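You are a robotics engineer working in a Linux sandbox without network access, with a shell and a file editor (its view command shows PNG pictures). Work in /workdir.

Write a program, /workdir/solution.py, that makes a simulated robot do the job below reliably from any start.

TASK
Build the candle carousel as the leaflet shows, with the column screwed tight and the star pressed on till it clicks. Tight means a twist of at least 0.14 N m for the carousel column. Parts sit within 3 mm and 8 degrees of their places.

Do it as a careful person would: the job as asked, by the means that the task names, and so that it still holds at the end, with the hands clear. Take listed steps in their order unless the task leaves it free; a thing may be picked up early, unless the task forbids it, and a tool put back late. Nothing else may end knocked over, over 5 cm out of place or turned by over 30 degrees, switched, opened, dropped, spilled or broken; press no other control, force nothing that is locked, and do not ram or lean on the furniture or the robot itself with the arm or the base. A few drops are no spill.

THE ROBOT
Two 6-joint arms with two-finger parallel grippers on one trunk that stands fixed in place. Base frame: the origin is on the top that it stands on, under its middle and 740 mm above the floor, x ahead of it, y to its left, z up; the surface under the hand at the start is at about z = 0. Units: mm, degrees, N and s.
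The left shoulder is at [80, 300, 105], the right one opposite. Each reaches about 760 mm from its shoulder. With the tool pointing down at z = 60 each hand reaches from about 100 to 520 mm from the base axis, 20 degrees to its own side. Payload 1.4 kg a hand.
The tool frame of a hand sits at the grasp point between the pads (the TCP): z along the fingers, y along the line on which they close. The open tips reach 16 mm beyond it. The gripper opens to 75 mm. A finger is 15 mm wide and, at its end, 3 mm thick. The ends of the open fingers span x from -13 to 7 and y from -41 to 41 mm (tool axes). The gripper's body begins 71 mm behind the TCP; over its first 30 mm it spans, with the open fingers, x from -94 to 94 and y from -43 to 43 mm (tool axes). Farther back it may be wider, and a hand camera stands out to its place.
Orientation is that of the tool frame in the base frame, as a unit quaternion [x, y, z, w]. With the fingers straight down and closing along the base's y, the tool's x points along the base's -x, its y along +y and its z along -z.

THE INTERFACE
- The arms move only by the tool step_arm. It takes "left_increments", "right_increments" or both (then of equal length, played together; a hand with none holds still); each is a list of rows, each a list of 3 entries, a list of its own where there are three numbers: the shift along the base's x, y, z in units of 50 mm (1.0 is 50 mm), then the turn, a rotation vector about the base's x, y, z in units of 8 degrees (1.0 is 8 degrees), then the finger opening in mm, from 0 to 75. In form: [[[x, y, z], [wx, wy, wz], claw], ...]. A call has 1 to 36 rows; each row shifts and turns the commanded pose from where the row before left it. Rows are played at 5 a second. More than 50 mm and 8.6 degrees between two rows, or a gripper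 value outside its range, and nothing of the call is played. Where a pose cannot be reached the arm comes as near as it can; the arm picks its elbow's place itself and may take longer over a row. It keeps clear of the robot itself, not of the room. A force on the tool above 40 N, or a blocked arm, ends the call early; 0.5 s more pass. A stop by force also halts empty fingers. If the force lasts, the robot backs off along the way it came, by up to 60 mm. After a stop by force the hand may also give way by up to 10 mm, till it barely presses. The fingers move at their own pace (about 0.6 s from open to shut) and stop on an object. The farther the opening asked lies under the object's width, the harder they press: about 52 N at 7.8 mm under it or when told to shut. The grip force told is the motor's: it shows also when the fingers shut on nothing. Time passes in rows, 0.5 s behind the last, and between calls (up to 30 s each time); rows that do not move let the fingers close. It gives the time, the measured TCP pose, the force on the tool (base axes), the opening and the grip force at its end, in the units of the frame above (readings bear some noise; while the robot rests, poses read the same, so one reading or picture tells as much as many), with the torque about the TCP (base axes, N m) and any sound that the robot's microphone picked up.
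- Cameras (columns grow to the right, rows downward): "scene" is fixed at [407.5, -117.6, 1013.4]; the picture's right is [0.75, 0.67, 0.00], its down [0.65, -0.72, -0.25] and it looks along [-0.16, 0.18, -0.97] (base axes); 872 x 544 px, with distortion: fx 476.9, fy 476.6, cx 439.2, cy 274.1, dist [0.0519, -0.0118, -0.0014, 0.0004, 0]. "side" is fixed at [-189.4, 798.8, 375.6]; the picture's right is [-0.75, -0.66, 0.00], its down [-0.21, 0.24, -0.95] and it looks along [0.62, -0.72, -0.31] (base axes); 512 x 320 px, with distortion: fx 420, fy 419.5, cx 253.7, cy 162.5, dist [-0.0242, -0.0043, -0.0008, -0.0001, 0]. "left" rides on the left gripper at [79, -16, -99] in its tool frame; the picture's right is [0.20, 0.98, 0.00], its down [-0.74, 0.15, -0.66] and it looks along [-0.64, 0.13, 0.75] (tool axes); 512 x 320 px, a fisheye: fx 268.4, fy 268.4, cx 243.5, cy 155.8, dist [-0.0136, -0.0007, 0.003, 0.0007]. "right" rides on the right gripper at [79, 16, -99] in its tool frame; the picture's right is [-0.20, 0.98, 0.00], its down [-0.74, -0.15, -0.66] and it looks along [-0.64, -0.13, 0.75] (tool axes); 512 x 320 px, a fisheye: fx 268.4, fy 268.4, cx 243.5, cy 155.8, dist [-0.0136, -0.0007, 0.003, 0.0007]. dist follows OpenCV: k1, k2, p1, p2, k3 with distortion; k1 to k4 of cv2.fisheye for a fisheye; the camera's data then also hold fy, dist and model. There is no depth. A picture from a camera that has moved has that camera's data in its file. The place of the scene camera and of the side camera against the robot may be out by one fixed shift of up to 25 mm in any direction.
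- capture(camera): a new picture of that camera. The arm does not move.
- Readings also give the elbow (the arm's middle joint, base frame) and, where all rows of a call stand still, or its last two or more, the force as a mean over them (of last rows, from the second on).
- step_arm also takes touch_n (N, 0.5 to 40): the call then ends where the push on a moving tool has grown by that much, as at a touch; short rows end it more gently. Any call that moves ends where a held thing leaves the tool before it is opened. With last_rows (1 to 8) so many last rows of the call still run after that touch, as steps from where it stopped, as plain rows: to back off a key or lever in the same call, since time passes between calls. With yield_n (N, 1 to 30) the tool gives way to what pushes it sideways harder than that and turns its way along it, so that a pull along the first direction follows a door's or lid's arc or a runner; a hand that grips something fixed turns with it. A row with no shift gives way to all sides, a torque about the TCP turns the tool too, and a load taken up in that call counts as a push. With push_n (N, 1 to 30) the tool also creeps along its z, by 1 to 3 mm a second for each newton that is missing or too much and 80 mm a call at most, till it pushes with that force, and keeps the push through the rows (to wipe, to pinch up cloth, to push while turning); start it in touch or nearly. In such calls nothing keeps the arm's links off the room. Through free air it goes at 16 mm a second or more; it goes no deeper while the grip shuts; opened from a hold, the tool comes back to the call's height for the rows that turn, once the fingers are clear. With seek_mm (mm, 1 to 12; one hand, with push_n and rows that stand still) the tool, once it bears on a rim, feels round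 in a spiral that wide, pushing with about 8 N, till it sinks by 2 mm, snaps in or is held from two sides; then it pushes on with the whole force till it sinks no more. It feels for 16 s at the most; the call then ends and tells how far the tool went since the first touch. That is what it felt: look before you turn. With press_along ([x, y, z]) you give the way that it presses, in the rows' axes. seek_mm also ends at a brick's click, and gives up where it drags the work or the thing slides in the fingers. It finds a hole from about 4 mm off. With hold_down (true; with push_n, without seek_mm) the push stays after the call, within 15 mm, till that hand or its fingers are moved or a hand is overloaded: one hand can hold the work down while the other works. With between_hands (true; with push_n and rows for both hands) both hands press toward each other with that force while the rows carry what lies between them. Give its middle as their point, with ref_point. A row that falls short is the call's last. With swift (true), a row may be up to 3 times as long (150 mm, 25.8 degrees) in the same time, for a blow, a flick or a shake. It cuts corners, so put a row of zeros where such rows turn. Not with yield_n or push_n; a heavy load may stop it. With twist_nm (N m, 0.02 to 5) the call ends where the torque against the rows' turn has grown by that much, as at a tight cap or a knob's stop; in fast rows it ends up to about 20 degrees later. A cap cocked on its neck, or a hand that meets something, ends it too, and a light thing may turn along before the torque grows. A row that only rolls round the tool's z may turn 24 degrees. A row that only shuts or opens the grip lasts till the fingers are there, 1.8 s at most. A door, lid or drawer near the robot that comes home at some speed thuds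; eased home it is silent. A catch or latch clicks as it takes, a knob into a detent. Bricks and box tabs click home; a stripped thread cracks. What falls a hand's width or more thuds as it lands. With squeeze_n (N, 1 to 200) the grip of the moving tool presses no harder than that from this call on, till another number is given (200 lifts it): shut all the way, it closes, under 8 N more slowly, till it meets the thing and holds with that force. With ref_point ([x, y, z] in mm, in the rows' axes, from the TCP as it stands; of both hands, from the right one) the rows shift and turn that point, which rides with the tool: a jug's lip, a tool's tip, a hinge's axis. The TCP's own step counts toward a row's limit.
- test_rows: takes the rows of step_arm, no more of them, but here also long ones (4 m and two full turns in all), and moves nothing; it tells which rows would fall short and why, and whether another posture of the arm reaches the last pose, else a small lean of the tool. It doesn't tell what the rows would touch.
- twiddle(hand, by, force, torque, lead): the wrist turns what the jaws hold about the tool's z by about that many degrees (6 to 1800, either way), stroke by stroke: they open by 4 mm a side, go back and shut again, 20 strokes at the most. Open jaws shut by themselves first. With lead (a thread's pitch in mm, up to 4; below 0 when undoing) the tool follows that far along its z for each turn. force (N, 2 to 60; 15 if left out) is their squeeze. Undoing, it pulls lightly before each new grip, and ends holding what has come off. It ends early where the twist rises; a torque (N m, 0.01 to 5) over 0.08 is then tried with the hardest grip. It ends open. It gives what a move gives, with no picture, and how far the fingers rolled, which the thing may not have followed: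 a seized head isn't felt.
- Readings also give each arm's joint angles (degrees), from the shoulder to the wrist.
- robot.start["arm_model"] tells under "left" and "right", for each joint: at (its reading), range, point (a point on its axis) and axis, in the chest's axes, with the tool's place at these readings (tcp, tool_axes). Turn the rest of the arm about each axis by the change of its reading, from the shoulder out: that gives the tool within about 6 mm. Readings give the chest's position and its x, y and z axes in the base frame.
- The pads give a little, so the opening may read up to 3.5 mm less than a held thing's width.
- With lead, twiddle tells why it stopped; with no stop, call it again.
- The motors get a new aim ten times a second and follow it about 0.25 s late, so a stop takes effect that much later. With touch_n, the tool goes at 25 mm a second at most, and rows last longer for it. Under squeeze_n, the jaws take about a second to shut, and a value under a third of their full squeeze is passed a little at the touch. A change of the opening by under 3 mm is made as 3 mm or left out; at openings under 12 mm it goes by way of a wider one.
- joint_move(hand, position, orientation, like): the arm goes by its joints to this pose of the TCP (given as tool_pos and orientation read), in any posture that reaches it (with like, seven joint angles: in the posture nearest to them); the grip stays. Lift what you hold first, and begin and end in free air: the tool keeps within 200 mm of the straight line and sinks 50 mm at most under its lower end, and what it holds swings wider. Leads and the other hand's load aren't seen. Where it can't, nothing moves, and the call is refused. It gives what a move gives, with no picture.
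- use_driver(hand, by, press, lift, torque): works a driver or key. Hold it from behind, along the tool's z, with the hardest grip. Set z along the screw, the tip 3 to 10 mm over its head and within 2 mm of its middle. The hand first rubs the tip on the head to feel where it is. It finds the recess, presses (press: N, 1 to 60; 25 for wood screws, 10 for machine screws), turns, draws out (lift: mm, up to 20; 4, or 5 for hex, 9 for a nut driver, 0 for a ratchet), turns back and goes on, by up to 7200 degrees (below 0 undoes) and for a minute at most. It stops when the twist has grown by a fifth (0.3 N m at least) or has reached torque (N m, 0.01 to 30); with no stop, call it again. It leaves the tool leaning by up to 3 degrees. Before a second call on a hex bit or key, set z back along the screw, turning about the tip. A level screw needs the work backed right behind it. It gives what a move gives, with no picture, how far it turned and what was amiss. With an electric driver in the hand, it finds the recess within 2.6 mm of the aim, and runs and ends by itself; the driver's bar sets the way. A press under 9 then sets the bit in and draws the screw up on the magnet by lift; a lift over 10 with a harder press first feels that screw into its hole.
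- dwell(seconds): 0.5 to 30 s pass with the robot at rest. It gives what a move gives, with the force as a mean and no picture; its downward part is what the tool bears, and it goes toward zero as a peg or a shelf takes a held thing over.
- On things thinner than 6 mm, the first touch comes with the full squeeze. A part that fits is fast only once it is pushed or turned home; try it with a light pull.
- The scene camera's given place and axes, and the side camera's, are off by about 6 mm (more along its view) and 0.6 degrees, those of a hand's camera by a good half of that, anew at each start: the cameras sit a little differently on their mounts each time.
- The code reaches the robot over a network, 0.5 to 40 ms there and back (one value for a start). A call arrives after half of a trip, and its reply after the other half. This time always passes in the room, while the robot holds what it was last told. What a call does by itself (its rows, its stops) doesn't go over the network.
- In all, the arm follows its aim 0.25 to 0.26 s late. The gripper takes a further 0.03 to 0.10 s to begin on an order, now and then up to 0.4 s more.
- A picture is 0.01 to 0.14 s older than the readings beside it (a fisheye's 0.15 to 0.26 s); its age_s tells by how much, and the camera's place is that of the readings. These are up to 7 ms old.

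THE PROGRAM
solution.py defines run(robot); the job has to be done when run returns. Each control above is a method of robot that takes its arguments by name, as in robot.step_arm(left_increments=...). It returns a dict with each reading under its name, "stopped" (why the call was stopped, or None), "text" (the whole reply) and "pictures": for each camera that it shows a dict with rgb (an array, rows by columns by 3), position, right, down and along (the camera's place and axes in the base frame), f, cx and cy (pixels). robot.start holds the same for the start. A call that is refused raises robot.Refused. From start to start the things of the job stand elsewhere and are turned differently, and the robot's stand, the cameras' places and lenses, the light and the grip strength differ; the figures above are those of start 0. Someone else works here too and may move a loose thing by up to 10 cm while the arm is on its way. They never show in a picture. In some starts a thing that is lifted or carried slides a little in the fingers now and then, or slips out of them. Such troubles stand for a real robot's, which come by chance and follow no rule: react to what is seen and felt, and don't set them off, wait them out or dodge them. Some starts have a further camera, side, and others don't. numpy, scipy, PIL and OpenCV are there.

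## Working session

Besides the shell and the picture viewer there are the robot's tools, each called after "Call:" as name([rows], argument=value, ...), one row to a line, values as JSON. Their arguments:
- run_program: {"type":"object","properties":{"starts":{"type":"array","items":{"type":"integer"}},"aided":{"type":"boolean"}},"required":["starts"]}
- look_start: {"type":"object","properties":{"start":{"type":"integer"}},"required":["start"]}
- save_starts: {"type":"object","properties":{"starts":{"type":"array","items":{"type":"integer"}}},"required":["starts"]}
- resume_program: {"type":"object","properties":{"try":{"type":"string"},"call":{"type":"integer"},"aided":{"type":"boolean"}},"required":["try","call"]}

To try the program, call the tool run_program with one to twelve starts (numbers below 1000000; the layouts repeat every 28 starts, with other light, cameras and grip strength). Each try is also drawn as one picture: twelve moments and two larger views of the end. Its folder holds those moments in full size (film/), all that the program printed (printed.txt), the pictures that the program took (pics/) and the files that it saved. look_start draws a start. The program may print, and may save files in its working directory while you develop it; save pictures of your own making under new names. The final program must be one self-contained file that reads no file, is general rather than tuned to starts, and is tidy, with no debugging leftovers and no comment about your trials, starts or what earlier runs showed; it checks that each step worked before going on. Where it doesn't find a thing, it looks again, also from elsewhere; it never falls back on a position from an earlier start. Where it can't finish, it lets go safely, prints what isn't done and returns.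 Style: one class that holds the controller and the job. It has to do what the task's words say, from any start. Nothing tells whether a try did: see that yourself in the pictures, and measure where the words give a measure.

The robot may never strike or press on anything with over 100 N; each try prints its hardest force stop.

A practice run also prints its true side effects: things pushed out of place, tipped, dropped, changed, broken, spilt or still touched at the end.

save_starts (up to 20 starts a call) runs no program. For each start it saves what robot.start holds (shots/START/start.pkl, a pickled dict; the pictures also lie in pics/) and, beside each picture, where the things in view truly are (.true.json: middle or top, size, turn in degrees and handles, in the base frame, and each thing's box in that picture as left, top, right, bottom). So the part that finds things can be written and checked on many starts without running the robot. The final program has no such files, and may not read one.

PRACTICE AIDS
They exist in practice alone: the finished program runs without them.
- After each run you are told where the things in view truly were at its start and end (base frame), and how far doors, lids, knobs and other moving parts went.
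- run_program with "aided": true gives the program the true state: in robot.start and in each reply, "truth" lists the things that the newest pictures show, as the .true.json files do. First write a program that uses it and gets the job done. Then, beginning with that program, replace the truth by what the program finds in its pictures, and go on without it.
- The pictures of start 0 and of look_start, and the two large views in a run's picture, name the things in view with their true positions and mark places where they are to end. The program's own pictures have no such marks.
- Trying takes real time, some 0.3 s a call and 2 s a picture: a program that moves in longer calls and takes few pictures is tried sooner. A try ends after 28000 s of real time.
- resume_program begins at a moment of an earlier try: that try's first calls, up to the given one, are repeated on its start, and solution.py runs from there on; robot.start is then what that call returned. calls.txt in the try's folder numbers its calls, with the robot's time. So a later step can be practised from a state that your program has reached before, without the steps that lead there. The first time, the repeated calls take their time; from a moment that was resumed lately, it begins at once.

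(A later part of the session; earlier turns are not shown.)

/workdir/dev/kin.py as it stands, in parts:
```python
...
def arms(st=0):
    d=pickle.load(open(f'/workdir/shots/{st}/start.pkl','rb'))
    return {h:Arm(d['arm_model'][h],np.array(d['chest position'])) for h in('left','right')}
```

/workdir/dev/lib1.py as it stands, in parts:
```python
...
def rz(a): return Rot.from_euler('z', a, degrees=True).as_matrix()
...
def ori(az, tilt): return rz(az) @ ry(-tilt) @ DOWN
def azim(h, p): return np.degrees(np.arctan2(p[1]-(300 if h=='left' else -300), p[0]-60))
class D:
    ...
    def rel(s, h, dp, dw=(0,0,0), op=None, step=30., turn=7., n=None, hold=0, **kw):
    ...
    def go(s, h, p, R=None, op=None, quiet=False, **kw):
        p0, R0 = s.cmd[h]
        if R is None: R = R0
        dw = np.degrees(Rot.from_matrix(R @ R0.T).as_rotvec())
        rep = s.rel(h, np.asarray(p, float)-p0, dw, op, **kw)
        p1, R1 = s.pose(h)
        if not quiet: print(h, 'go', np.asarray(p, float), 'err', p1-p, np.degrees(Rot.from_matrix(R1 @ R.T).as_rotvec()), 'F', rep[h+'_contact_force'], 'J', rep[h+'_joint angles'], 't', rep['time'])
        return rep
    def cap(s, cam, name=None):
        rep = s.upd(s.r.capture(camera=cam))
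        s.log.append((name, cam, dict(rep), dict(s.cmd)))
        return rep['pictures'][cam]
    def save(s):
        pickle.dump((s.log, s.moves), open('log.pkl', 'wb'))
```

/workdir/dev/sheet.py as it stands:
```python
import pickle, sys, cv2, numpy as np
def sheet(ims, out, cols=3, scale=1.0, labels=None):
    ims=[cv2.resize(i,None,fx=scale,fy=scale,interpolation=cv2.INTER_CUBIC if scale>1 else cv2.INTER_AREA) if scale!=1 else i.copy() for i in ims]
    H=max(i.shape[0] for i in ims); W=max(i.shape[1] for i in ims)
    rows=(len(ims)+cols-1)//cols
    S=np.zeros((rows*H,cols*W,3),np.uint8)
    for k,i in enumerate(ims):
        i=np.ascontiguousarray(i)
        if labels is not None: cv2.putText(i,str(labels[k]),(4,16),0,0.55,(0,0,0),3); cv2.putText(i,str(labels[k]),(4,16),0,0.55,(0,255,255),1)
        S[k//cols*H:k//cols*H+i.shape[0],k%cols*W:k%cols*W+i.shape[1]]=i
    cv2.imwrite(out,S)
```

View /workdir/tmp/a.png

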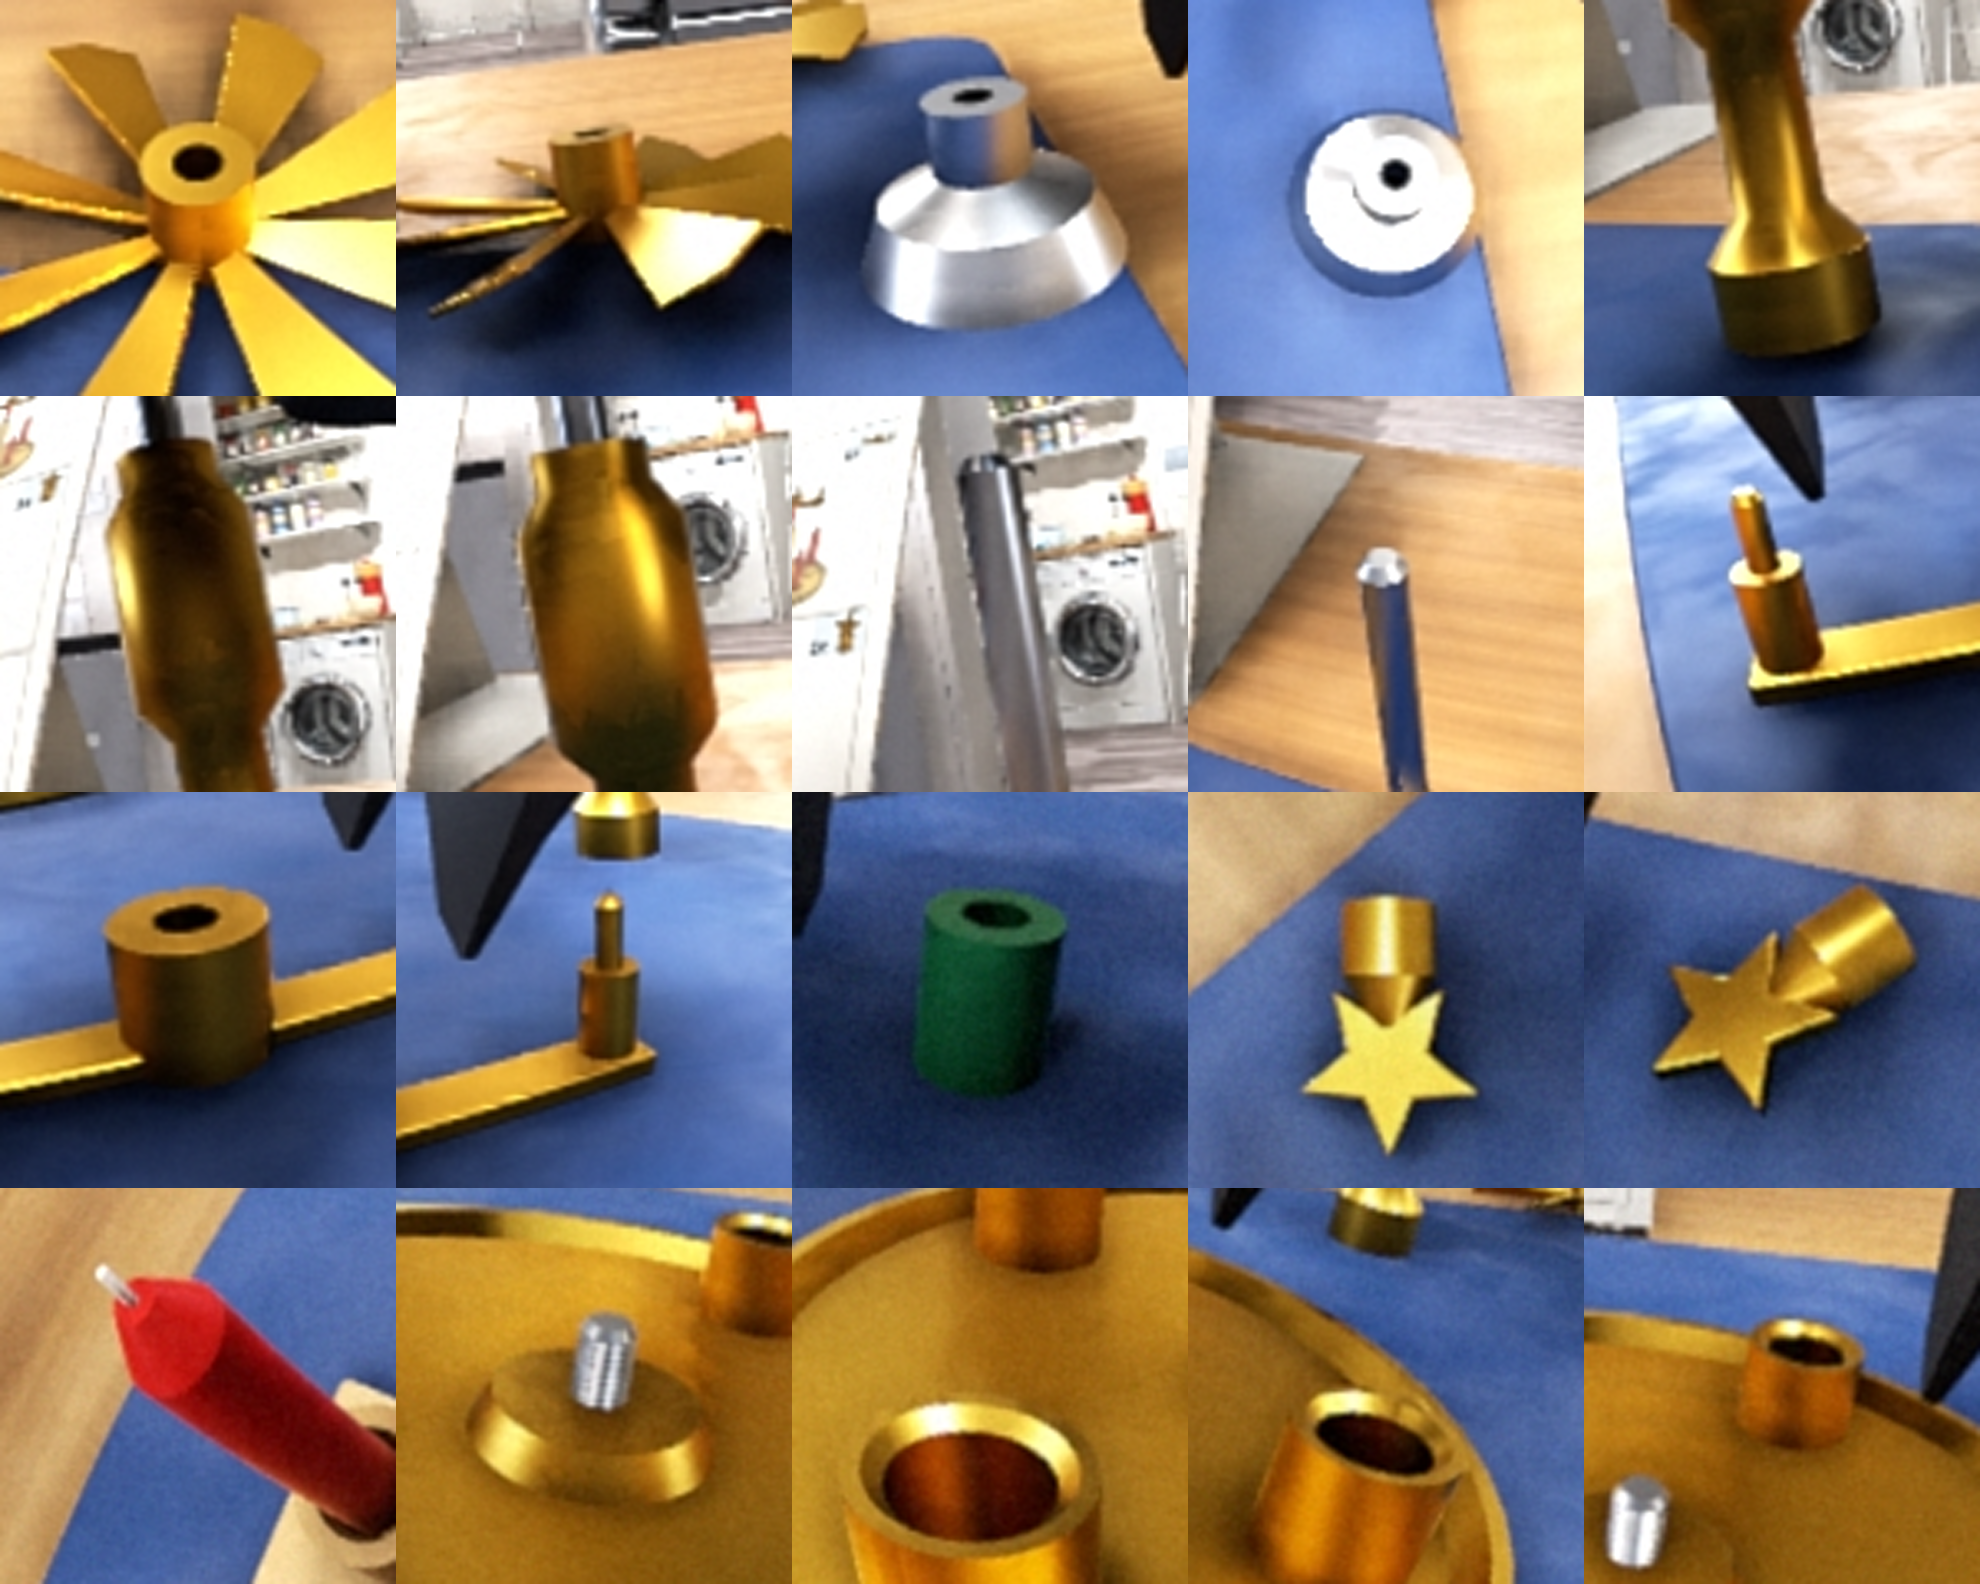

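```bash
cd /workdir; cat > dev/vis0.py <<'EOF'
"""dev version of the edge machinery, with shape-parameter fitting"""
import numpy as np, cv2
from types import SimpleNamespace as NS
from scipy.spatial import ConvexHull
from scipy.spatial.transform import Rotation as Rot
np.set_printoptions(precision=2, suppress=True, linewidth=160)
def rot(v): return cv2.Rodrigues(np.radians(np.asarray(v, float)))[0]
def rotvec(R): return np.degrees(Rot.from_matrix(R).as_rotvec())
def frame(p=(0,0,0), R=None):
    T=np.eye(4); T[:3,3]=p
    if R is not None: T[:3,:3]=R
    return T
def inv(T): return frame(-T[:3,:3].T@T[:3,3], T[:3,:3].T)
def carry(T,X): return np.asarray(X,float)@T[:3,:3].T+T[:3,3]
def unit(v): return v/np.maximum(np.linalg.norm(v,axis=-1,keepdims=True),1e-9)
def campose(p):
    u,_,v=np.linalg.svd(np.array([p['right'],p['down'],p['along']]).T)
    return frame(p['position'],u@v)
def project(p,X):
    x,y,z=np.asarray(X,float).T; k=p['dist']
    if p['model']=='fisheye':
        r=np.hypot(x,y)+1e-9; t=np.arctan2(r,z); t2=np.minimum(t*t,2.0)
        s=t*(1+t2*(k[0]+t2*(k[1]+t2*(k[2]+t2*k[3]))))/r
        a,b=x*s,y*s
    else:
        z=np.maximum(z,1.); x=x/z; y=y/z; r2=np.minimum(x*x+y*y,2.0)
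        s=1+r2*(k[0]+r2*(k[1]+r2*k[4]))
        a=x*s+2*k[2]*x*y+k[3]*(r2+2*x*x); b=y*s+k[2]*(r2+2*y*y)+2*k[3]*x*y
    return np.stack([p['f']*a+p['cx'],p['fy']*b+p['cy']],-1)
def rays(p,uv):
    uv=np.asarray(uv,float).reshape(-1,1,2); K=np.array([[p['f'],0,p['cx']],[0,p['fy'],p['cy']],[0,0,1]])
    if p['model']=='fisheye': n=cv2.fisheye.undistortPoints(uv,K,np.asarray(p['dist'],float))
    else: n=cv2.undistortPoints(uv,K,np.asarray(p['dist'],float))
    return unit(np.c_[n[:,0],np.ones(len(n))])
def shape(lathes=(),plates=(),blocks=()):
    """lathes: (x,y,profile from the bottom outward and up); plates: (polygon 3d, thickness vector); blocks: occluding point clouds"""
    cones=[];rings=[];lines=[];hulls=[]
    for x,y,prof in lathes:
        P=np.array(prof,float); d=unit(np.diff(P,axis=0)); n=np.c_[d[:,1],-d[:,0]]
        for i in range(len(d)): cones.append([x,y,*P[i],*P[i+1],*n[i]])
        nn=np.vstack([n[:1],n,n[-1:]])
        for i in range(len(P)):
            if P[i,0]>0.3: rings.append([x,y,*P[i],*unit(nn[i]+nn[i+1])])
    for poly,th in plates:
        P=np.array(poly,float); th=np.array(th,float); c=P.mean(0)
        for i in range(len(P)):
            a,b=P[i],P[(i+1)%len(P)]; o=unit(np.cross(b-a,th)); o*=np.sign(o@(a+b-2*c))
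            lines.append([a,b,unit(o-unit(th))]); lines.append([a+th,b+th,unit(o+unit(th))])
            if np.linalg.norm(th)>2.5: lines.append([a,a+th,unit(a-c)])
            hulls.append(np.array([a,b,c,a+th,b+th,c+th]))
    hulls+=[np.array(b,float) for b in blocks]
    return NS(cones=np.array(cones).reshape(-1,8),rings=np.array(rings).reshape(-1,6),lines=np.array(lines).reshape(-1,3,3),
              hulls=[ConvexHull(h).equations for h in hulls])
def hidden(m,eye,X):
    D=X-eye; hid=np.zeros(len(X),bool)
    if len(m.cones):
        x,y,r0,z0,r1,z1=m.cones[:,:6].T
        a=np.where(np.abs(z1-z0)<2e-2,2e-2,z1-z0); b=(r1-r0)/a
        ex,ey=eye[0]-x,eye[1]-y; k0=r0+b*(eye[2]-z0); k1=b*D[:,2:]
        A=(D[:,:1]**2+D[:,1:2]**2)-k1**2; B=ex*D[:,:1]+ey*D[:,1:2]-k0*k1; C=ex**2+ey**2-k0**2
        q=B*B-A*C; s=np.sqrt(np.maximum(q,0)); A=np.where(np.abs(A)<1e-9,1e-9,A)
        for t in ((-B-s)/A,(-B+s)/A):
            u=(eye[2]+t*D[:,2:]-z0)/a
            hid|=((q>0)&(t>0)&(t<1)&(u>=0)&(u<=1)).any(1)
    for H in m.hulls:
        num=-(H[:,:3]@eye+H[:,3]); den=D@H[:,:3].T; den=np.where(np.abs(den)<1e-9,1e-9,den); t=num/den
        hid|=np.maximum(np.where(den<0,t,0).max(1),0)<np.minimum(np.where(den>0,t,1).min(1),1)
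    return hid
def spread(n):
    n=np.maximum(n,1).astype(int); i=np.repeat(np.arange(len(n)),n)
    return i,(np.arange(len(i))-np.repeat(np.cumsum(n)-n,n)+.5)/n[i]
def outline(m,eye,step,keys=None):
    """points, tangents, outward normals of the edges seen from eye (own frame)"""
    out=[]; K={}
    if len(m.rings):
        i,t=keys['r'] if keys else spread(np.maximum(2*np.pi*m.rings[:,2]/step,8)); K['r']=(i,t)
        x,y,r,z,nr,nz=m.rings[i].T; c,s=np.cos(2*np.pi*t),np.sin(2*np.pi*t)
        out.append((np.c_[x+r*c,y+r*s,z],np.c_[-s,c,0*s],np.c_[nr*c,nr*s,nz]))
        x,y,r0,z0,r1,z1,nr,nz=m.cones.T; ex,ey=eye[0]-x,eye[1]-y
        cs=(nr*r0-nz*(eye[2]-z0))/np.where(np.abs(nr)<1e-6,1e-6,nr)/(np.hypot(ex,ey)+1e-6)
        ok=np.flatnonzero((np.abs(cs)<1)&(nr>0))
        if keys: i,t=keys['c']
        else:
            i,t=spread(np.round(np.hypot(r1-r0,z1-z0)[ok]/step)); i=ok[i]
        K['c']=(i,t)
        for sg in (-1,1):
            a=np.arctan2(ey,ex)[i]+sg*np.arccos(np.clip(cs[i],-1,1)); c,s=np.cos(a),np.sin(a)
            dr,dz=(r1-r0)[i],(z1-z0)[i]; r=r0[i]+t*dr
            out.append((np.c_[x[i]+r*c,y[i]+r*s,z0[i]+t*dz],unit(np.c_[dr*c,dr*s,dz]),np.c_[nr[i]*c,nr[i]*s,nz[i]]))
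    if len(m.lines):
        a,b,n=m.lines.transpose(1,0,2)
        i,t=keys['l'] if keys else spread(np.round(np.linalg.norm(b-a,axis=1)/step)); K['l']=(i,t)
        out.append((a[i]+t[:,None]*(b-a)[i],unit(b-a)[i],n[i]))
    return [np.vstack(o) for o in zip(*out)]+[K]
def samples(pic,Tc,m,T,blockers=(),px=2.5,mask=None):
    M=inv(Tc)@T; eye=inv(M)[:3,3]
    step=px*np.linalg.norm(eye)/pic['f']
    X,Tn,N,K=outline(m,eye,step)
    Xc=carry(M,X); uv=project(pic,Xc); h,w=pic['rgb'].shape[:2]
    ok=(uv[:,0]>3)&(uv[:,0]<w-4)&(uv[:,1]>3)&(uv[:,1]<h-4)&(Xc[:,2]>5)
    idx=np.flatnonzero(ok)
    Xo=X[idx]+0.12*N[idx]
    vis=~hidden(m,eye,Xo)
    for mb,Tb in blockers:
        Mb=inv(Tb)@T; vis&=~hidden(mb,carry(Mb,eye),carry(Mb,Xo))
    idx=idx[vis]
    if mask is not None: idx=idx[mask[uv[idx,1].astype(int),uv[idx,0].astype(int)]]
    t=unit(project(pic,carry(M,X[idx]+0.05*Tn[idx]))-uv[idx])
    return NS(X=X[idx],uv=uv[idx],t=t,n=np.c_[t[:,1],-t[:,0]],idx=idx,K=K,eye=eye)
def profile(img,s,L,ds=0.5):
    o=np.arange(-L,L+ds/2,ds)
    acc=0
    for k in (-1.,0,1.):
        P=(s.uv+k*s.t)[:,None]+o[None,:,None]*s.n[:,None]
        P=P.astype(np.float32)
        a=cv2.remap(img,P[...,0]+.7*s.n[:,None,0].astype(np.float32),P[...,1]+.7*s.n[:,None,1].astype(np.float32),cv2.INTER_LINEAR,borderMode=cv2.BORDER_REPLICATE)
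        b=cv2.remap(img,P[...,0]-.7*s.n[:,None,0].astype(np.float32),P[...,1]-.7*s.n[:,None,1].astype(np.float32),cv2.INTER_LINEAR,borderMode=cv2.BORDER_REPLICATE)
        acc=acc+(a-b)/3
    return o,np.linalg.norm(acc,axis=2)
def match(img,s,sig):
    """nearest strong gradient peak"""
    if len(s.uv)==0: return np.zeros(0),np.zeros(0)
    o,g=profile(img,s,np.ceil(3*sig+1))
    a,b,c=g[:,:-2],g[:,1:-1],g[:,2:]
    pk=(b>=a)&(b>c); off=o[1:-1]+0.5*0.5*(a-c)/np.minimum(a-2*b+c,-1e-6)*pk
    w=pk*(b*b/(b*b+20**2))*b**0.3*np.exp(-0.5*(off/sig)**2)
    j=w.argmax(1); i=np.arange(len(j))
    return off[i,j],pk[i,j]*(b*b/(b*b+20**2))[i,j]*np.exp(-0.25*(off[i,j]/sig)**2)
def prep(pic): return cv2.GaussianBlur(pic['rgb'].astype(np.float32),(0,0),0.6)
def nudge(T,d,pivot):
    R=rot(d[3:]); return frame(pivot+d[:3]-R@pivot,R)@T
def jac(pic,Tc,Xw,n,pivot):
    Xc=carry(inv(Tc),Xw); u=project(pic,Xc)
    g=np.stack([((project(pic,Xc+0.01*e)-u)*n).sum(1)/0.01 for e in np.eye(3)],1)@Tc[:3,:3].T
    return np.c_[g,np.radians(np.cross(Xw-pivot,g))]
def overlay(pic,ss,z=4,box=None,flip=True):
    im=cv2.resize(pic['rgb'][:,:,::-1],None,fx=z,fy=z,interpolation=cv2.INTER_CUBIC)
    for s in ss:
        for u in s.uv: cv2.circle(im,tuple(np.round(((u+.5)*z-.5)*8).astype(int).tolist()),8,(255,0,255),-1,cv2.LINE_AA,3)
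    if box is not None:
        U=np.vstack([s.uv for s in ss]); lo=np.maximum((U.min(0)-box)*z,0).astype(int); hi=((U.max(0)+box)*z).astype(int)
        im=im[lo[1]:hi[1],lo[0]:hi[0]]
    return np.ascontiguousarray(im[::-1,::-1] if flip else im)
EOF
cat > dev/geo0.py <<'EOF'
from vis0 import *
def dish(R=86,Rb=83,rim=10,Ri=83.5,Rf=80,fl=4,bR=19,bR2=16,bz=12,sr=4,sc=1.2,cR=60,co=11.5,ct=20,cf=10.3,ci=8,cz=17.5):
    L=[(0,0,[(0,0),(Rb,0),(R,rim),(Ri,rim),(Rf,fl),(bR,fl),(bR2,bz),(sr,bz),(sr,26-sc),(sr-sc,26),(0,26)])]
    for k in range(4):
        a=np.radians(45+90*k); L.append((cR*np.cos(a),cR*np.sin(a),[(co,fl),(co,ct),(cf,ct),(ci,cz),(ci,fl)]))
    return shape(L)
def column(fz=12,nr=8,nz=20,n2=52,br=12.5,b1=58,b2=88,tr=8.5,t1=95,t2=100,rr=4,rc=1.3):
    return shape([(0,0,[(0,0),(14,0),(14,fz),(nr,nz),(nr,n2),(br,b1),(br,b2),(tr,t1),(tr,t2),(rr,t2),(rr,178-rc*1.2),(rr-rc,178),(0,178)])])
def bell(r1=16,z1=9,nr=7,z2=15,hr=2.5):
    return shape([(0,0,[(0,0),(19,0),(r1,z1),(nr,z2),(nr,24),(hr,24),(hr,5)])])
def collar(hr=4.4): return shape([(0,0,[(hr,0),(9,0),(9,22),(hr,22),(hr,0)])])
def yoke(hz=20,hr=4.4,bw=5,bt=3,px=50,pr=4,pz=18,qr=2,qc=1):
    L=[(0,0,[(hr,0),(11,0),(11,hz),(hr,hz),(hr,0)])]
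    for x in(-px,px): L.append((x,0,[(pr,bt),(pr,pz),(qr,pz),(qr,29-qc),(qr-qc,29),(0,29)]))
    return shape(L,[([(-56,-bw,0),(56,-bw,0),(56,bw,0),(-56,bw,0)],(0,0,bt))])
def wheel(R=10,hr=4.4,hz=24,vz=7,tw=25,r0=9,w0=3,r1=56,w1=13,r2=62,w2=0.1,a0=0,w1b=13,r1b=56):
    pl=[]
    for k in range(8):
        M=rot([0,0,45*k+a0])@rot([tw,0,0])
        P=np.array([(r0,-w0,0),(r1b,-w1b,0),(r2,w2,0),(r1,w1,0),(r0,w0,0)],float)@M.T+[0,0,vz]
        pl.append((P-0.4*M[:,2],0.8*M[:,2]))
    return shape([(0,0,[(hr,0),(R,0),(R,hz),(hr,hz),(hr,0)])],pl)
def star(sz=15,cr=3,cz=24,c=31,R=18,r=7.5,th=3):
    P=[((R if k%2==0 else r)*np.sin(np.radians(36*k)),-th/2,c+(R if k%2==0 else r)*np.cos(np.radians(36*k))) for k in range(10)]
    return shape([(0,0,[(4,0),(9,0),(9,sz),(cr,cz),(0,cz)])],[(P,(0,th,0))])
def candle(z1=62,r2=2.5,z2=70,wr=0.8): return shape([(0,0,[(0,0),(7.5,0),(7.5,z1),(r2,z2),(wr,z2),(wr,76),(0,76)])])
def rack(t=5,R=12.5,ri=9):
    return shape([(x,0,[(R,t),(R,20),(ri,20),(ri,t)]) for x in(-66,-22,22,66)],[([(-85,-24,0),(85,-24,0),(85,24,0),(-85,24,0)],(0,0,t))])
def board(r=20):
    P=[(sx*(400-r)+r*np.cos(a),sy*(150-r)+r*np.sin(a),0) for (sx,sy),a0 in zip(((1,1),(-1,1),(-1,-1),(1,-1)),(0,90,180,270)) for a in np.radians(a0+np.array([0,30,60,90]))]
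    return shape([],[(P,(0,0,8))])
MODELS={'carousel dish':dish,'carousel column':column,'chime bell':bell,'carousel collar':collar,'bell yoke':yoke,'vane wheel':wheel,'top star':star,'short red candle':candle,'candle rack':rack,'blue prep board':board}
def truepose(t):
    R=rot([0,0,t['yaw']])
    if t['name']=='top star': R=R@rot([t['tilt'],0,0])
    return frame(np.array(t['centre'])-R[:,2]*t['size'][2]/2,R)
EOF
cat > tmp/t.py <<'EOF'
import sys; sys.path.insert(0,'dev')
from geo0 import *; from sheet import *
log,mv=pickle.load(open('runs/004_start0/log.pkl','rb'))
out=[]
for i in (1,5,7,12,16,18,21,24):
    l=log[i]; pic=l[2]['pictures'][l[1]]
    ss=[samples(pic,campose(pic),MODELS[t['name']](),truepose(t)) for t in l[2]['truth'] if t['name'] in MODELS]
    out.append(overlay(pic,ss,2))
sheet(out,'tmp/a.png',2,0.8)
EOF
time python3 tmp/t.py
```

```text
real	0m1.627s
user	0m1.504s
sys	0m0.194s
```

View /workdir/tmp/a.png

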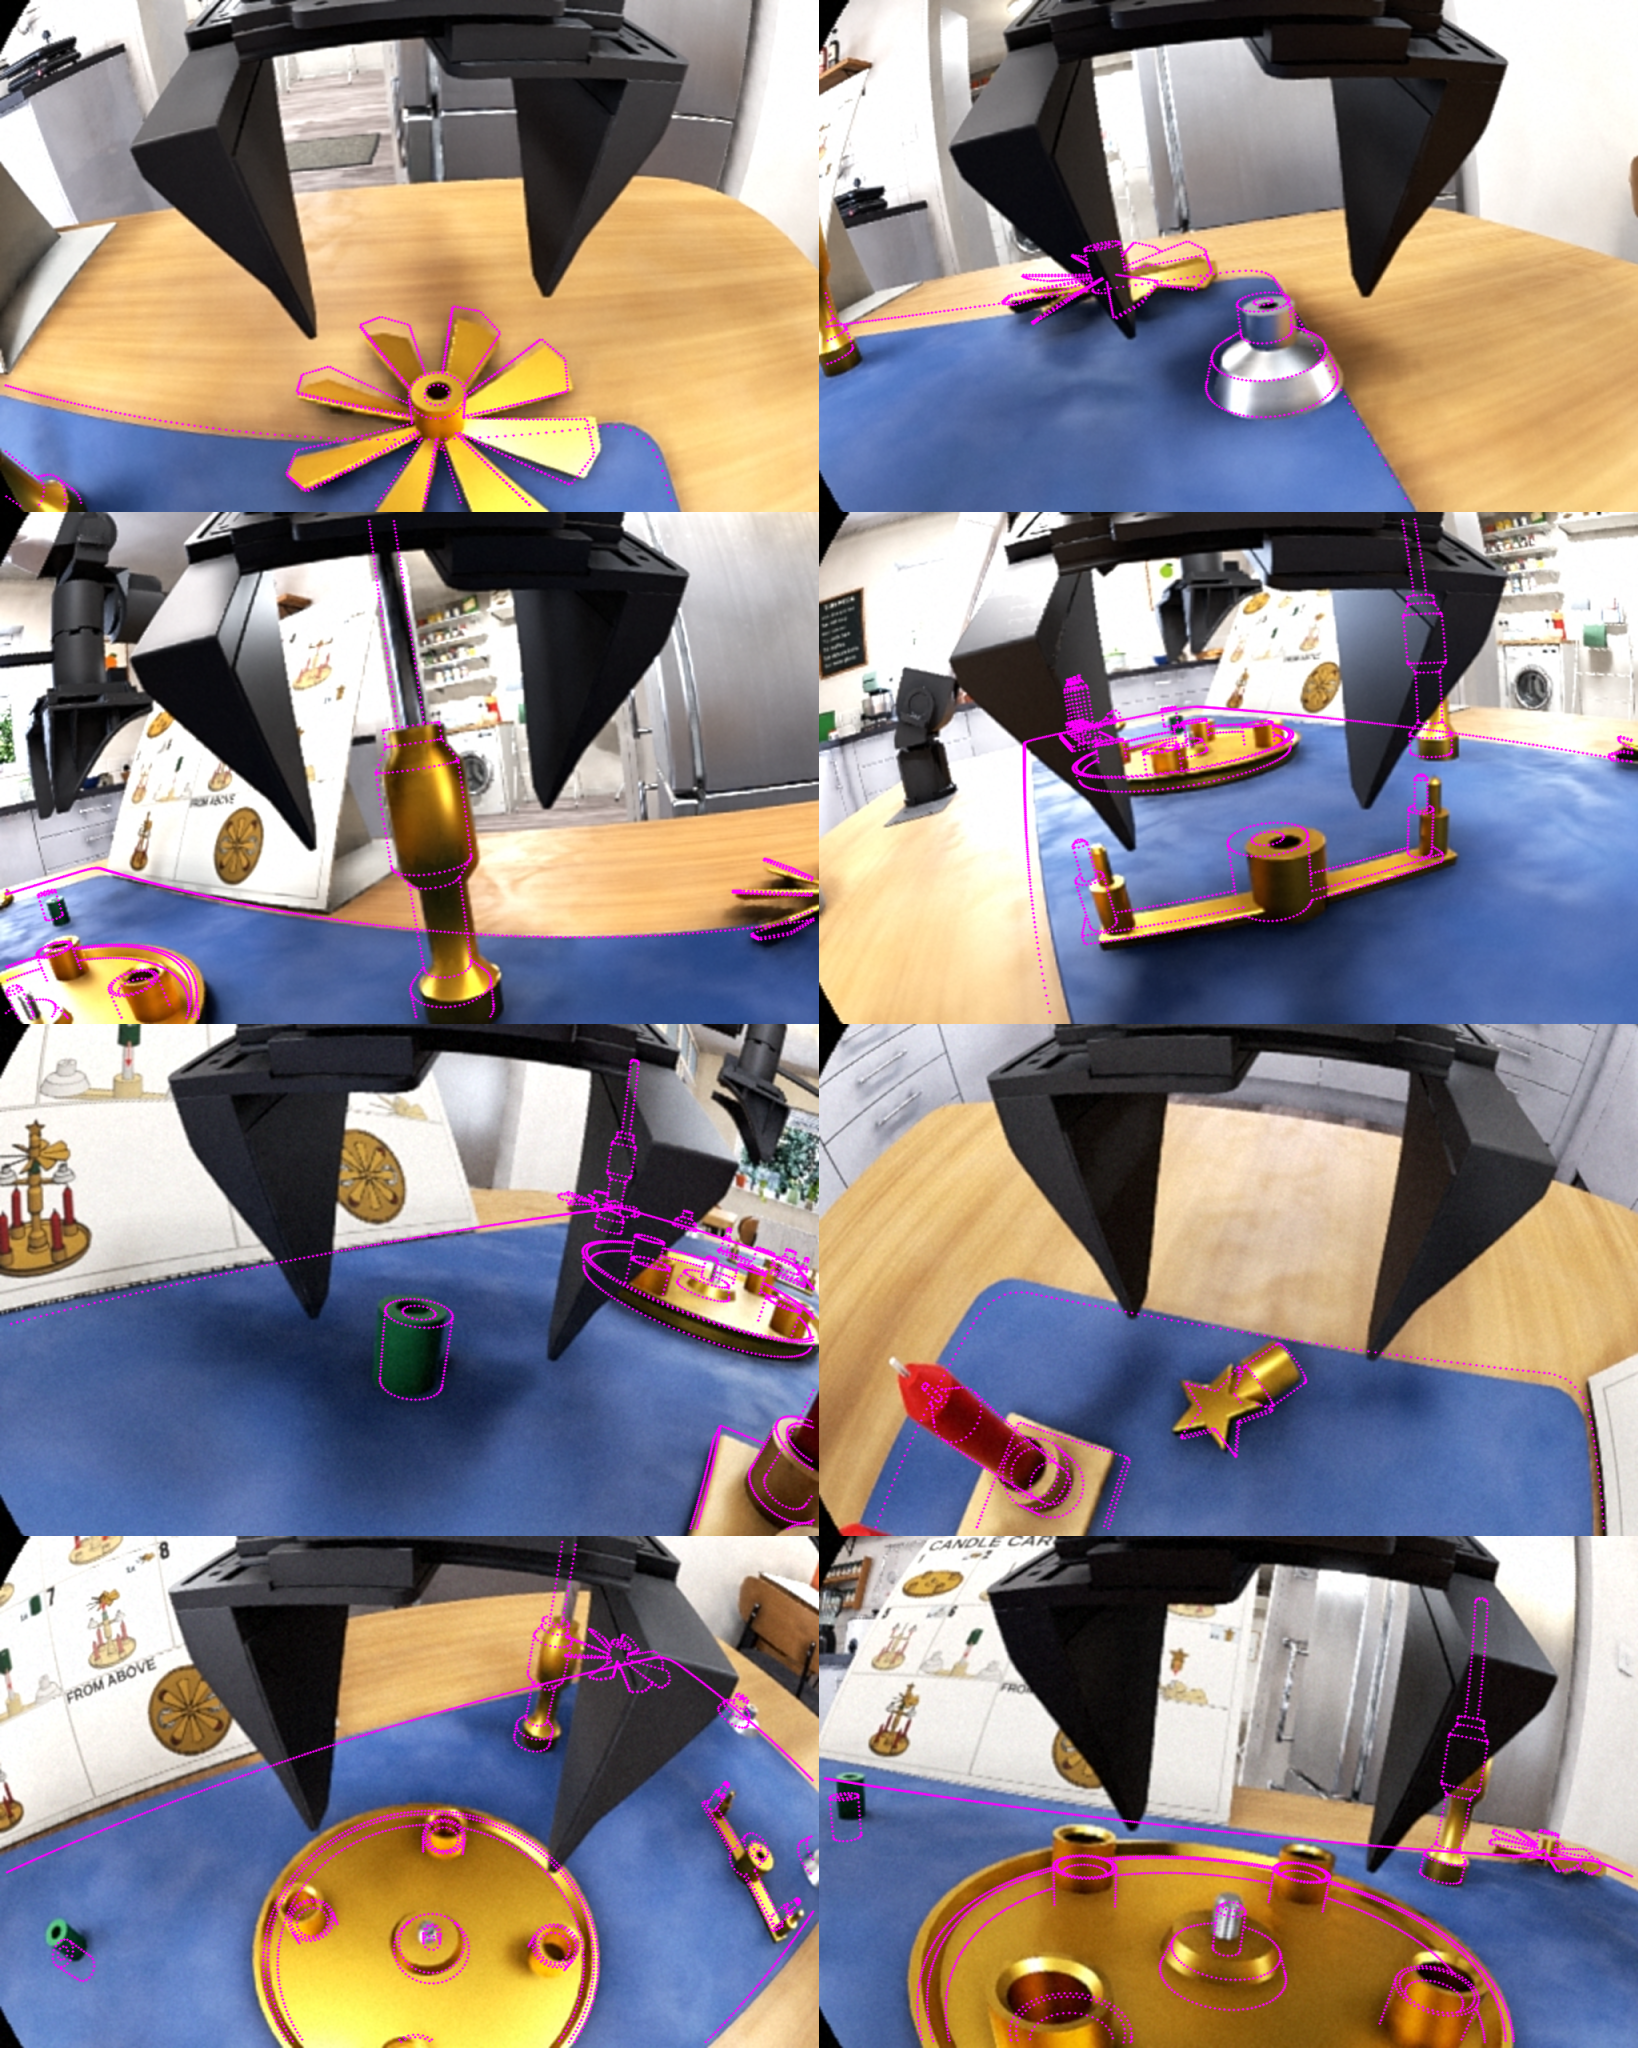

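```bash
cd /workdir; cat > dev/e3.py <<'EOF'
def run(robot):
    d = D(robot)
    T = {t['name']:t for t in robot.start['truth']}
    dish = np.array(T['carousel dish']['centre']); col=np.array(T['carousel column']['centre'])
    def view(h, name, p, tilt, back, up, daz=0):
        p = np.array(p, float)
        az = azim(h, p)+daz
        R = ori(az, tilt)
        d.go(h, p - back*rz(az)[:,0] + [0,0,up], R, hold=2, quiet=True)
        d.cap(h, name)
    d.go('left', [380,330,170], ori(0,30),hold=2)
    d.go('right', [380,-330,170], ori(-10,10),hold=2)
    for o in (75,50,25,0):
        for h in ('left','right'):
            d.rel(h,[0,0,0],op=o,hold=4); d.cap(h,'finger%d'%o); print(h,o,d.last[h+'_opening'])
    for h in ('left','right'): d.rel(h,[0,0,0],op=75,hold=3)
    # hands see each other
    d.go('right', [330,-60,260], ori(60,45),hold=2)
    d.go('left', [330,130,260], ori(-45,45),hold=2)
    d.cap('left','other'); d.cap('right','other'); d.cap('scene','other'); d.cap('side','other')
    d.go('right', [330,-250,230], ori(10,30),hold=2)
    for tilt,back,up,daz in ((10,0,140,0),(0,-10,100,0),(0,-10,60,0),(0,-10,100,50),(0,-10,100,-50),(20,20,110,-30),(20,20,110,30),(35,40,70,0),(30,10,60,30),(30,10,60,-20),(45,60,100,0),(25,20,190,0),(-10,-10,70,0)):
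        view('left','dish',dish,tilt,back,up,daz)
    # small steps
    d.go('left', dish+[-10,10,190], ori(azim('left',dish),30),hold=2)
    for ax in range(3):
        for sg in (1,-1,-1,1):
            for k in range(4):
                d.rel('left',np.eye(3)[ax]*sg*2.0)
    d.go('left', [330,300,200], ori(0,30),hold=2)
    d.go('right', [250,-100,200], ori(45,30),hold=2)
    for tilt,back,up,daz in ((20,60,140,0),(10,60,100,0),(10,50,70,20),(20,40,110,-20),(20,40,110,30),(35,40,70,0),(30,10,60,30),(45,60,100,0),(30,20,190,0)):
        view('right','dish',dish,tilt,back,up,daz)
    d.save()
EOF
cat dev/lib1.py dev/e3.py > solution.py
```

```text
(no output)
```

Call:
run_program(starts=[0,17,9], aided=true)

```text
start 0: the program ran to its end; ended at 116 s after 122 calls; force stops 0; side effects: none; picture: runs/005_start0/film.png
truly, at the start (base frame, mm): carousel dish middle [316.0, 99.0, 21.0], turned -78.0 degrees; short red candle middle [270.0, 416.0, 51.0], turned -90.0 degrees; short red candle middle [270.0, 372.0, 51.0], turned -90.0 degrees; short red candle middle [270.0, 328.0, 51.0], turned -90.0 degrees; short red candle middle [270.0, 284.0, 51.0], turned -90.0 degrees; bell yoke middle [259.0, -118.0, 23.0], turned -17.0 degrees; chime bell middle [216.0, -197.0, 20.0], turned 78.0 degrees; chime bell middle [374.0, -283.0, 20.0], turned -86.0 degrees; carousel collar middle [379.0, 306.0, 19.0], turned 54.0 degrees; vane wheel middle [496.0, -212.0, 19.0], turned 115.0 degrees; carousel column middle [430.0, -45.0, 97.0], turned -90.0 degrees; top star middle [328.0, 465.0, 15.0], turned -45.0 degrees; candle rack middle [270.0, 350.0, 18.0], turned -90.0 degrees; carousel leaflet middle [600.0, 301.0, 133.0], turned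 -89.0 degrees; blue prep board middle [340.0, 100.0, 4.0], turned -90.0 degrees
truly, at the end (base frame, mm): carousel dish middle [316.0, 99.0, 21.0], turned -78.0 degrees; short red candle middle [270.0, 416.0, 51.0], turned -90.0 degrees; short red candle middle [270.0, 372.0, 51.0], turned -90.0 degrees; short red candle middle [270.0, 328.0, 51.0], turned -90.0 degrees; short red candle middle [270.0, 284.0, 51.0], turned -90.0 degrees; bell yoke middle [259.0, -118.0, 23.0], turned -17.0 degrees; chime bell middle [216.0, -197.0, 20.0], turned 78.0 degrees; chime bell middle [374.0, -283.0, 20.0], turned -86.0 degrees; carousel collar middle [379.0, 306.0, 19.0], turned 54.0 degrees; vane wheel middle [496.0, -212.0, 19.0], turned 115.0 degrees; carousel column middle [430.0, -45.0, 97.0], turned -90.0 degrees; top star middle [328.0, 465.0, 15.0], turned -45.0 degrees; candle rack middle [270.0, 350.0, 18.0], turned -90.0 degrees; blue prep board middle [340.0, 100.0, 4.0], turned -90.0 degrees; carousel leaflet middle [600.0, 301.0, 133.0], turned -89.0 degrees
left go [380. 330. 170.] err [ 0.4  1.7 -0.6] [0.05 0.57 0.25] F [2.0, -0.4, 1.5] J [-6.5, -5.9, 0.0, 102.2, 54.5, 87.0, -5.5] t 2.0
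right go [ 380. -330.  170.] err [-0.9  3.  -1.7] [0.41 0.64 0.7 ] F [3.6, 0.6, 2.2] J [-5.2, 12.6, 0.0, 79.7, 78.4, 90.4, 4.0] t 3.5
left 75 75.0
right 75 75.0
left 50 50.0
right 50 50.0
left 25 25.0
right 25 25.0
left 0 0.0
right 0 0.0
right go [330. -60. 260.] err [-2.3 -4.9 -2.6] [-0.62  0.9  -0.87] F [-0.8, -1.0, -1.6] J [35.8, -5.3, 0.0, 86.8, 57.0, 73.7, -17.0] t 23.9
left go [330. 130. 260.] err [ 0.8  2.1 -3.4] [0.35 0.42 0.67] F [-1.3, 0.0, -1.8] J [27.3, -14.5, 0.0, 95.1, 56.3, 78.0, -12.4] t 26.5
right go [ 330. -250.  230.] err [ 3.2  1.6 -0.9] [ 0.42 -0.83  0.67] F [1.6, 0.7, 1.6] J [10.5, -13.3, 0.0, 94.7, 67.7, 89.7, 0.0] t 29.1
left go [306. 109. 211.] err [ 0.8 -1.3 -0.7] [ 0.42  0.55 -0.12] F [1.4, -1.2, 2.3] J [37.9, -6.0, 0.0, 92.8, 63.9, 89.8, -0.3] t 59.3
left go [330. 300. 200.] err [ 0.6  0.4 -0.1] [0.27 0.34 0.31] F [1.8, -1.3, 3.2] J [0.2, -15.9, 0.0, 103.2, 63.0, 90.4, 0.3] t 96.5
right go [ 250. -100.  200.] err [-3.1 -3.   0.9] [ 0.46 -0.08  0.28] F [0.2, -1.0, 1.1] J [46.5, -16.3, 0.0, 103.4, 62.4, 90.4, 1.2] t 98.7

start 17: the program ran to its end; ended at 113 s after 122 calls; force stops 0; side effects: none; picture: runs/005_start17/film.png
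truly, at the start (base frame, mm): carousel dish middle [340.0, 0.0, 21.0], turned -90.0 degrees; short red candle middle [270.0, 316.0, 51.0], turned -90.0 degrees; short red candle middle [270.0, 272.0, 51.0], turned -90.0 degrees; short red candle middle [270.0, 228.0, 51.0], turned -90.0 degrees; short red candle middle [270.0, 184.0, 51.0], turned -90.0 degrees; bell yoke middle [304.0, -211.0, 23.0], turned -107.0 degrees; chime bell middle [214.0, -360.0, 20.0], turned -13.0 degrees; chime bell middle [314.0, -372.0, 20.0], turned 116.0 degrees; carousel collar middle [451.0, 135.0, 19.0], turned -134.0 degrees; vane wheel middle [421.0, -235.0, 20.0], turned 178.0 degrees; carousel column middle [430.0, -145.0, 97.0], turned -90.0 degrees; top star middle [372.0, 386.0, 15.0], turned -102.0 degrees; candle rack middle [270.0, 250.0, 18.0], turned -90.0 degrees; carousel leaflet middle [591.0, 217.0, 133.0], turned -90.0 degrees; blue prep board middle [340.0, 0.0, 4.0], turned -90.0 degrees
truly, at the end (base frame, mm): carousel dish middle [401.0, -18.0, 21.0], turned -90.0 degrees; short red candle middle [270.0, 316.0, 51.0], turned -90.0 degrees; short red candle middle [270.0, 272.0, 51.0], turned -90.0 degrees; short red candle middle [270.0, 228.0, 51.0], turned -90.0 degrees; short red candle middle [270.0, 184.0, 51.0], turned -90.0 degrees; bell yoke middle [304.0, -211.0, 23.0], turned -107.0 degrees; chime bell middle [214.0, -360.0, 20.0], turned -13.0 degrees; chime bell middle [314.0, -372.0, 20.0], turned 116.0 degrees; carousel collar middle [451.0, 135.0, 19.0], turned -134.0 degrees; vane wheel middle [421.0, -235.0, 20.0], turned 178.0 degrees; carousel column middle [430.0, -145.0, 97.0], turned -90.0 degrees; top star middle [372.0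, 386.0, 15.0], turned -102.0 degrees; blue prep board middle [340.0, 0.0, 4.0], turned -90.0 degrees; candle rack middle [270.0, 250.0, 18.0], turned -90.0 degrees; carousel leaflet middle [591.0, 217.0, 133.0], turned -90.0 degrees
left go [380. 330. 170.] err [ 0.2 -0.3 -0.9] [0.16 0.93 0.28] F [3.0, -0.2, 1.7] J [-6.0, -5.8, 0.0, 102.1, 54.7, 87.4, -5.1] t 2.0
right go [ 380. -330.  170.] err [-0.4  2.3 -0.9] [0.09 0.9  0.68] F [3.7, 0.3, 2.5] J [-5.2, 13.0, 0.0, 79.1, 78.8, 90.6, 4.0] t 3.5
left 75 75.0
right 75 75.0
left 50 50.0
right 50 50.0
left 25 25.0
right 25 25.0
left 0 0.0
right 0 0.0
right go [330. -60. 260.] err [-2.  -3.3 -4.3] [-0.68  0.81 -0.64] F [-0.8, -1.1, -1.6] J [36.0, -5.3, 0.0, 87.3, 56.5, 73.8, -17.0] t 23.6
left go [330. 130. 260.] err [-0.1  2.3 -2.9] [-0.    0.34  0.81] F [-1.0, 1.6, -3.1] J [27.3, -14.8, 0.0, 95.2, 56.2, 78.1, -12.0] t 26.1
right go [ 330. -250.  230.] err [3.9 1.2 1.6] [ 0.44 -0.71  0.56] F [1.6, 0.5, 1.5] J [10.3, -12.9, 0.0, 93.8, 68.3, 89.5, -0.1] t 28.7
left hand out of reach, approached as far as the arm can row 1 (row 1: joint 4 at its end (1 is at the shoulder); short by 10.0 mm and 3.0 degrees)
left hand out of reach, approached as far as the arm can row 4 (row 4: joint 4 at its end (1 is at the shoulder); short by 6.0 mm and 2.0 degrees)
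left go [330.  10. 211.] err [-8.3 13.  55.9] [-11.49 -10.78   0.3 ] F [1.8, -2.3, 2.2] J [46.6, -2.9, 0.0, 84.0, 53.1, 90.0, -0.1] t 57.3
left go [330. 300. 200.] err [-6.6 13.4 61.6] [  0.53 -17.13   0.26] F [0.7, -1.7, 1.2] J [-3.9, -28.2, 0.0, 103.6, 57.4, 87.7, -2.8] t 94.4
right go [ 250. -100.  200.] err [-1.4 -1.6  4.8] [ 0.35 -0.06 -0.26] F [1.2, 0.0, 1.8] J [46.6, -15.4, 0.0, 101.9, 63.3, 90.8, 1.8] t 96.5

start 9: the program ran to its end; ended at 114 s after 122 calls; force stops 0; side effects: none; picture: runs/005_start9/film.png
truly, at the start (base frame, mm): carousel dish middle [290.0, 150.0, 21.0], turned -90.0 degrees; short red candle middle [220.0, 466.0, 51.0], turned -90.0 degrees; short red candle middle [220.0, 422.0, 51.0], turned -90.0 degrees; short red candle middle [220.0, 378.0, 51.0], turned -90.0 degrees; short red candle middle [220.0, 334.0, 51.0], turned -90.0 degrees; bell yoke middle [134.0, -11.0, 22.0], turned -154.0 degrees; chime bell middle [157.0, -238.0, 20.0], turned 51.0 degrees; chime bell middle [265.0, 8.0, 20.0], turned -30.0 degrees; carousel collar middle [384.0, 308.0, 19.0], turned -91.0 degrees; vane wheel middle [362.0, -192.0, 20.0], turned -164.0 degrees; carousel column middle [380.0, 5.0, 97.0], turned -90.0 degrees; top star middle [326.0, 312.0, 15.0], turned 89.0 degrees; carousel leaflet middle [550.0, 377.0, 133.0], turned -89.0 degrees; blue prep board middle [290.0, 150.0, 4.0], turned -90.0 degrees; candle rack middle [220.0, 400.0, 18.0], turned -90.0 degrees
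truly, at the end (base frame, mm): carousel dish middle [290.0, 150.0, 21.0], turned -90.0 degrees; short red candle middle [220.0, 466.0, 51.0], turned -90.0 degrees; short red candle middle [220.0, 422.0, 51.0], turned -90.0 degrees; short red candle middle [220.0, 378.0, 51.0], turned -90.0 degrees; short red candle middle [220.0, 334.0, 51.0], turned -90.0 degrees; bell yoke middle [134.0, -11.0, 22.0], turned -154.0 degrees; chime bell middle [157.0, -238.0, 20.0], turned 51.0 degrees; chime bell middle [265.0, 8.0, 20.0], turned -30.0 degrees; carousel collar middle [384.0, 308.0, 19.0], turned -91.0 degrees; vane wheel middle [362.0, -192.0, 20.0], turned -164.0 degrees; carousel column middle [380.0, 5.0, 97.0], turned -90.0 degrees; top star middle [326.0, 312.0, 15.0], turned 89.0 degrees; blue prep board middle [290.0, 150.0, 4.0], turned -90.0 degrees; candle rack middle [220.0, 400.0, 18.0], turned -90.0 degrees; carousel leaflet middle [550.0, 377.0, 133.0], turned -89.0 degrees
left go [380. 330. 170.] err [-0.7 -0.8 -1.4] [-0.01  0.68  0.47] F [3.1, -1.1, 1.1] J [-6.0, -6.2, 0.0, 102.6, 54.4, 87.3, -4.8] t 2.0
right go [ 380. -330.  170.] err [-1.3  3.1 -3. ] [0.2  0.89 0.69] F [3.4, 0.4, 1.1] J [-5.1, 12.6, 0.0, 80.0, 78.3, 90.5, 4.2] t 3.5
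left 75 74.9
right 75 74.9
left 50 49.9
right 50 49.9
left 25 25.0
right 25 25.0
left 0 0.0
right 0 0.0
right go [330. -60. 260.] err [-2.5 -3.9 -3.1] [-0.52  1.01 -0.98] F [-0.9, -0.2, -0.6] J [35.9, -5.3, 0.0, 87.0, 56.8, 73.7, -16.8] t 23.6
left go [330. 130. 260.] err [ 1.7  3.  -6.4] [0.3  0.72 0.49] F [0.0, 0.5, -2.1] J [26.8, -14.5, 0.0, 95.6, 55.9, 77.6, -12.6] t 26.2
right go [ 330. -250.  230.] err [0.5 1.9 3.4] [ 0.29 -0.62  0.64] F [0.4, 1.1, 1.4] J [10.8, -13.3, 0.0, 93.5, 69.1, 89.9, 0.3] t 28.8
left go [280. 160. 211.] err [-0.6 -0.7 -1.7] [0.46 0.52 0.13] F [1.8, -2.2, 1.9] J [32.7, -17.0, 0.0, 101.6, 66.1, 89.9, -0.3] t 58.6
left go [330. 300. 200.] err [-4.1 -3.5 -4.8] [-0.01  0.93 -0.83] F [-1.4, -1.8, -2.2] J [0.7, -16.5, 0.0, 104.6, 62.9, 90.0, -0.1] t 95.0
right go [ 250. -100.  200.] err [-1.7 -2.4  0.5] [ 0.45 -0.17 -0.  ] F [0.3, -0.7, 1.8] J [46.5, -16.0, 0.0, 103.3, 62.3, 90.6, 1.3] t 97.1
```

```bash
cd /workdir; ls runs
```

```text
003_start0
004_start0
005_start0
005_start17
005_start9
```

```bash
cd /workdir
python3 -c "
import sys; sys.path.insert(0,'dev')
from sheet import *
log,mv=pickle.load(open('runs/005_start0/log.pkl','rb'))
ims=[l[2]['pictures'][l[1]]['rgb'][:,:,::-1] for l in log]
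g=lambda i:(255*(i/255.)**0.55).astype(np.uint8)
def grid(i):
    i=cv2.resize(g(i),None,fx=2,fy=2,interpolation=cv2.INTER_CUBIC)
    for x in range(0,512,50): cv2.line(i,(2*x,0),(2*x,8),(0,0,255)); cv2.putText(i,str(x),(2*x,20),0,.4,(0,0,255))
    for y in range(0,320,50): cv2.line(i,(0,2*y),(8,2*y),(0,0,255)); cv2.putText(i,str(y),(8,2*y),0,.4,(0,0,255))
    return i
sheet([grid(ims[k]) for k in (0,1,4,7,8,9)],'tmp/a.png',2,1)
"
```

```text
(no output)
```

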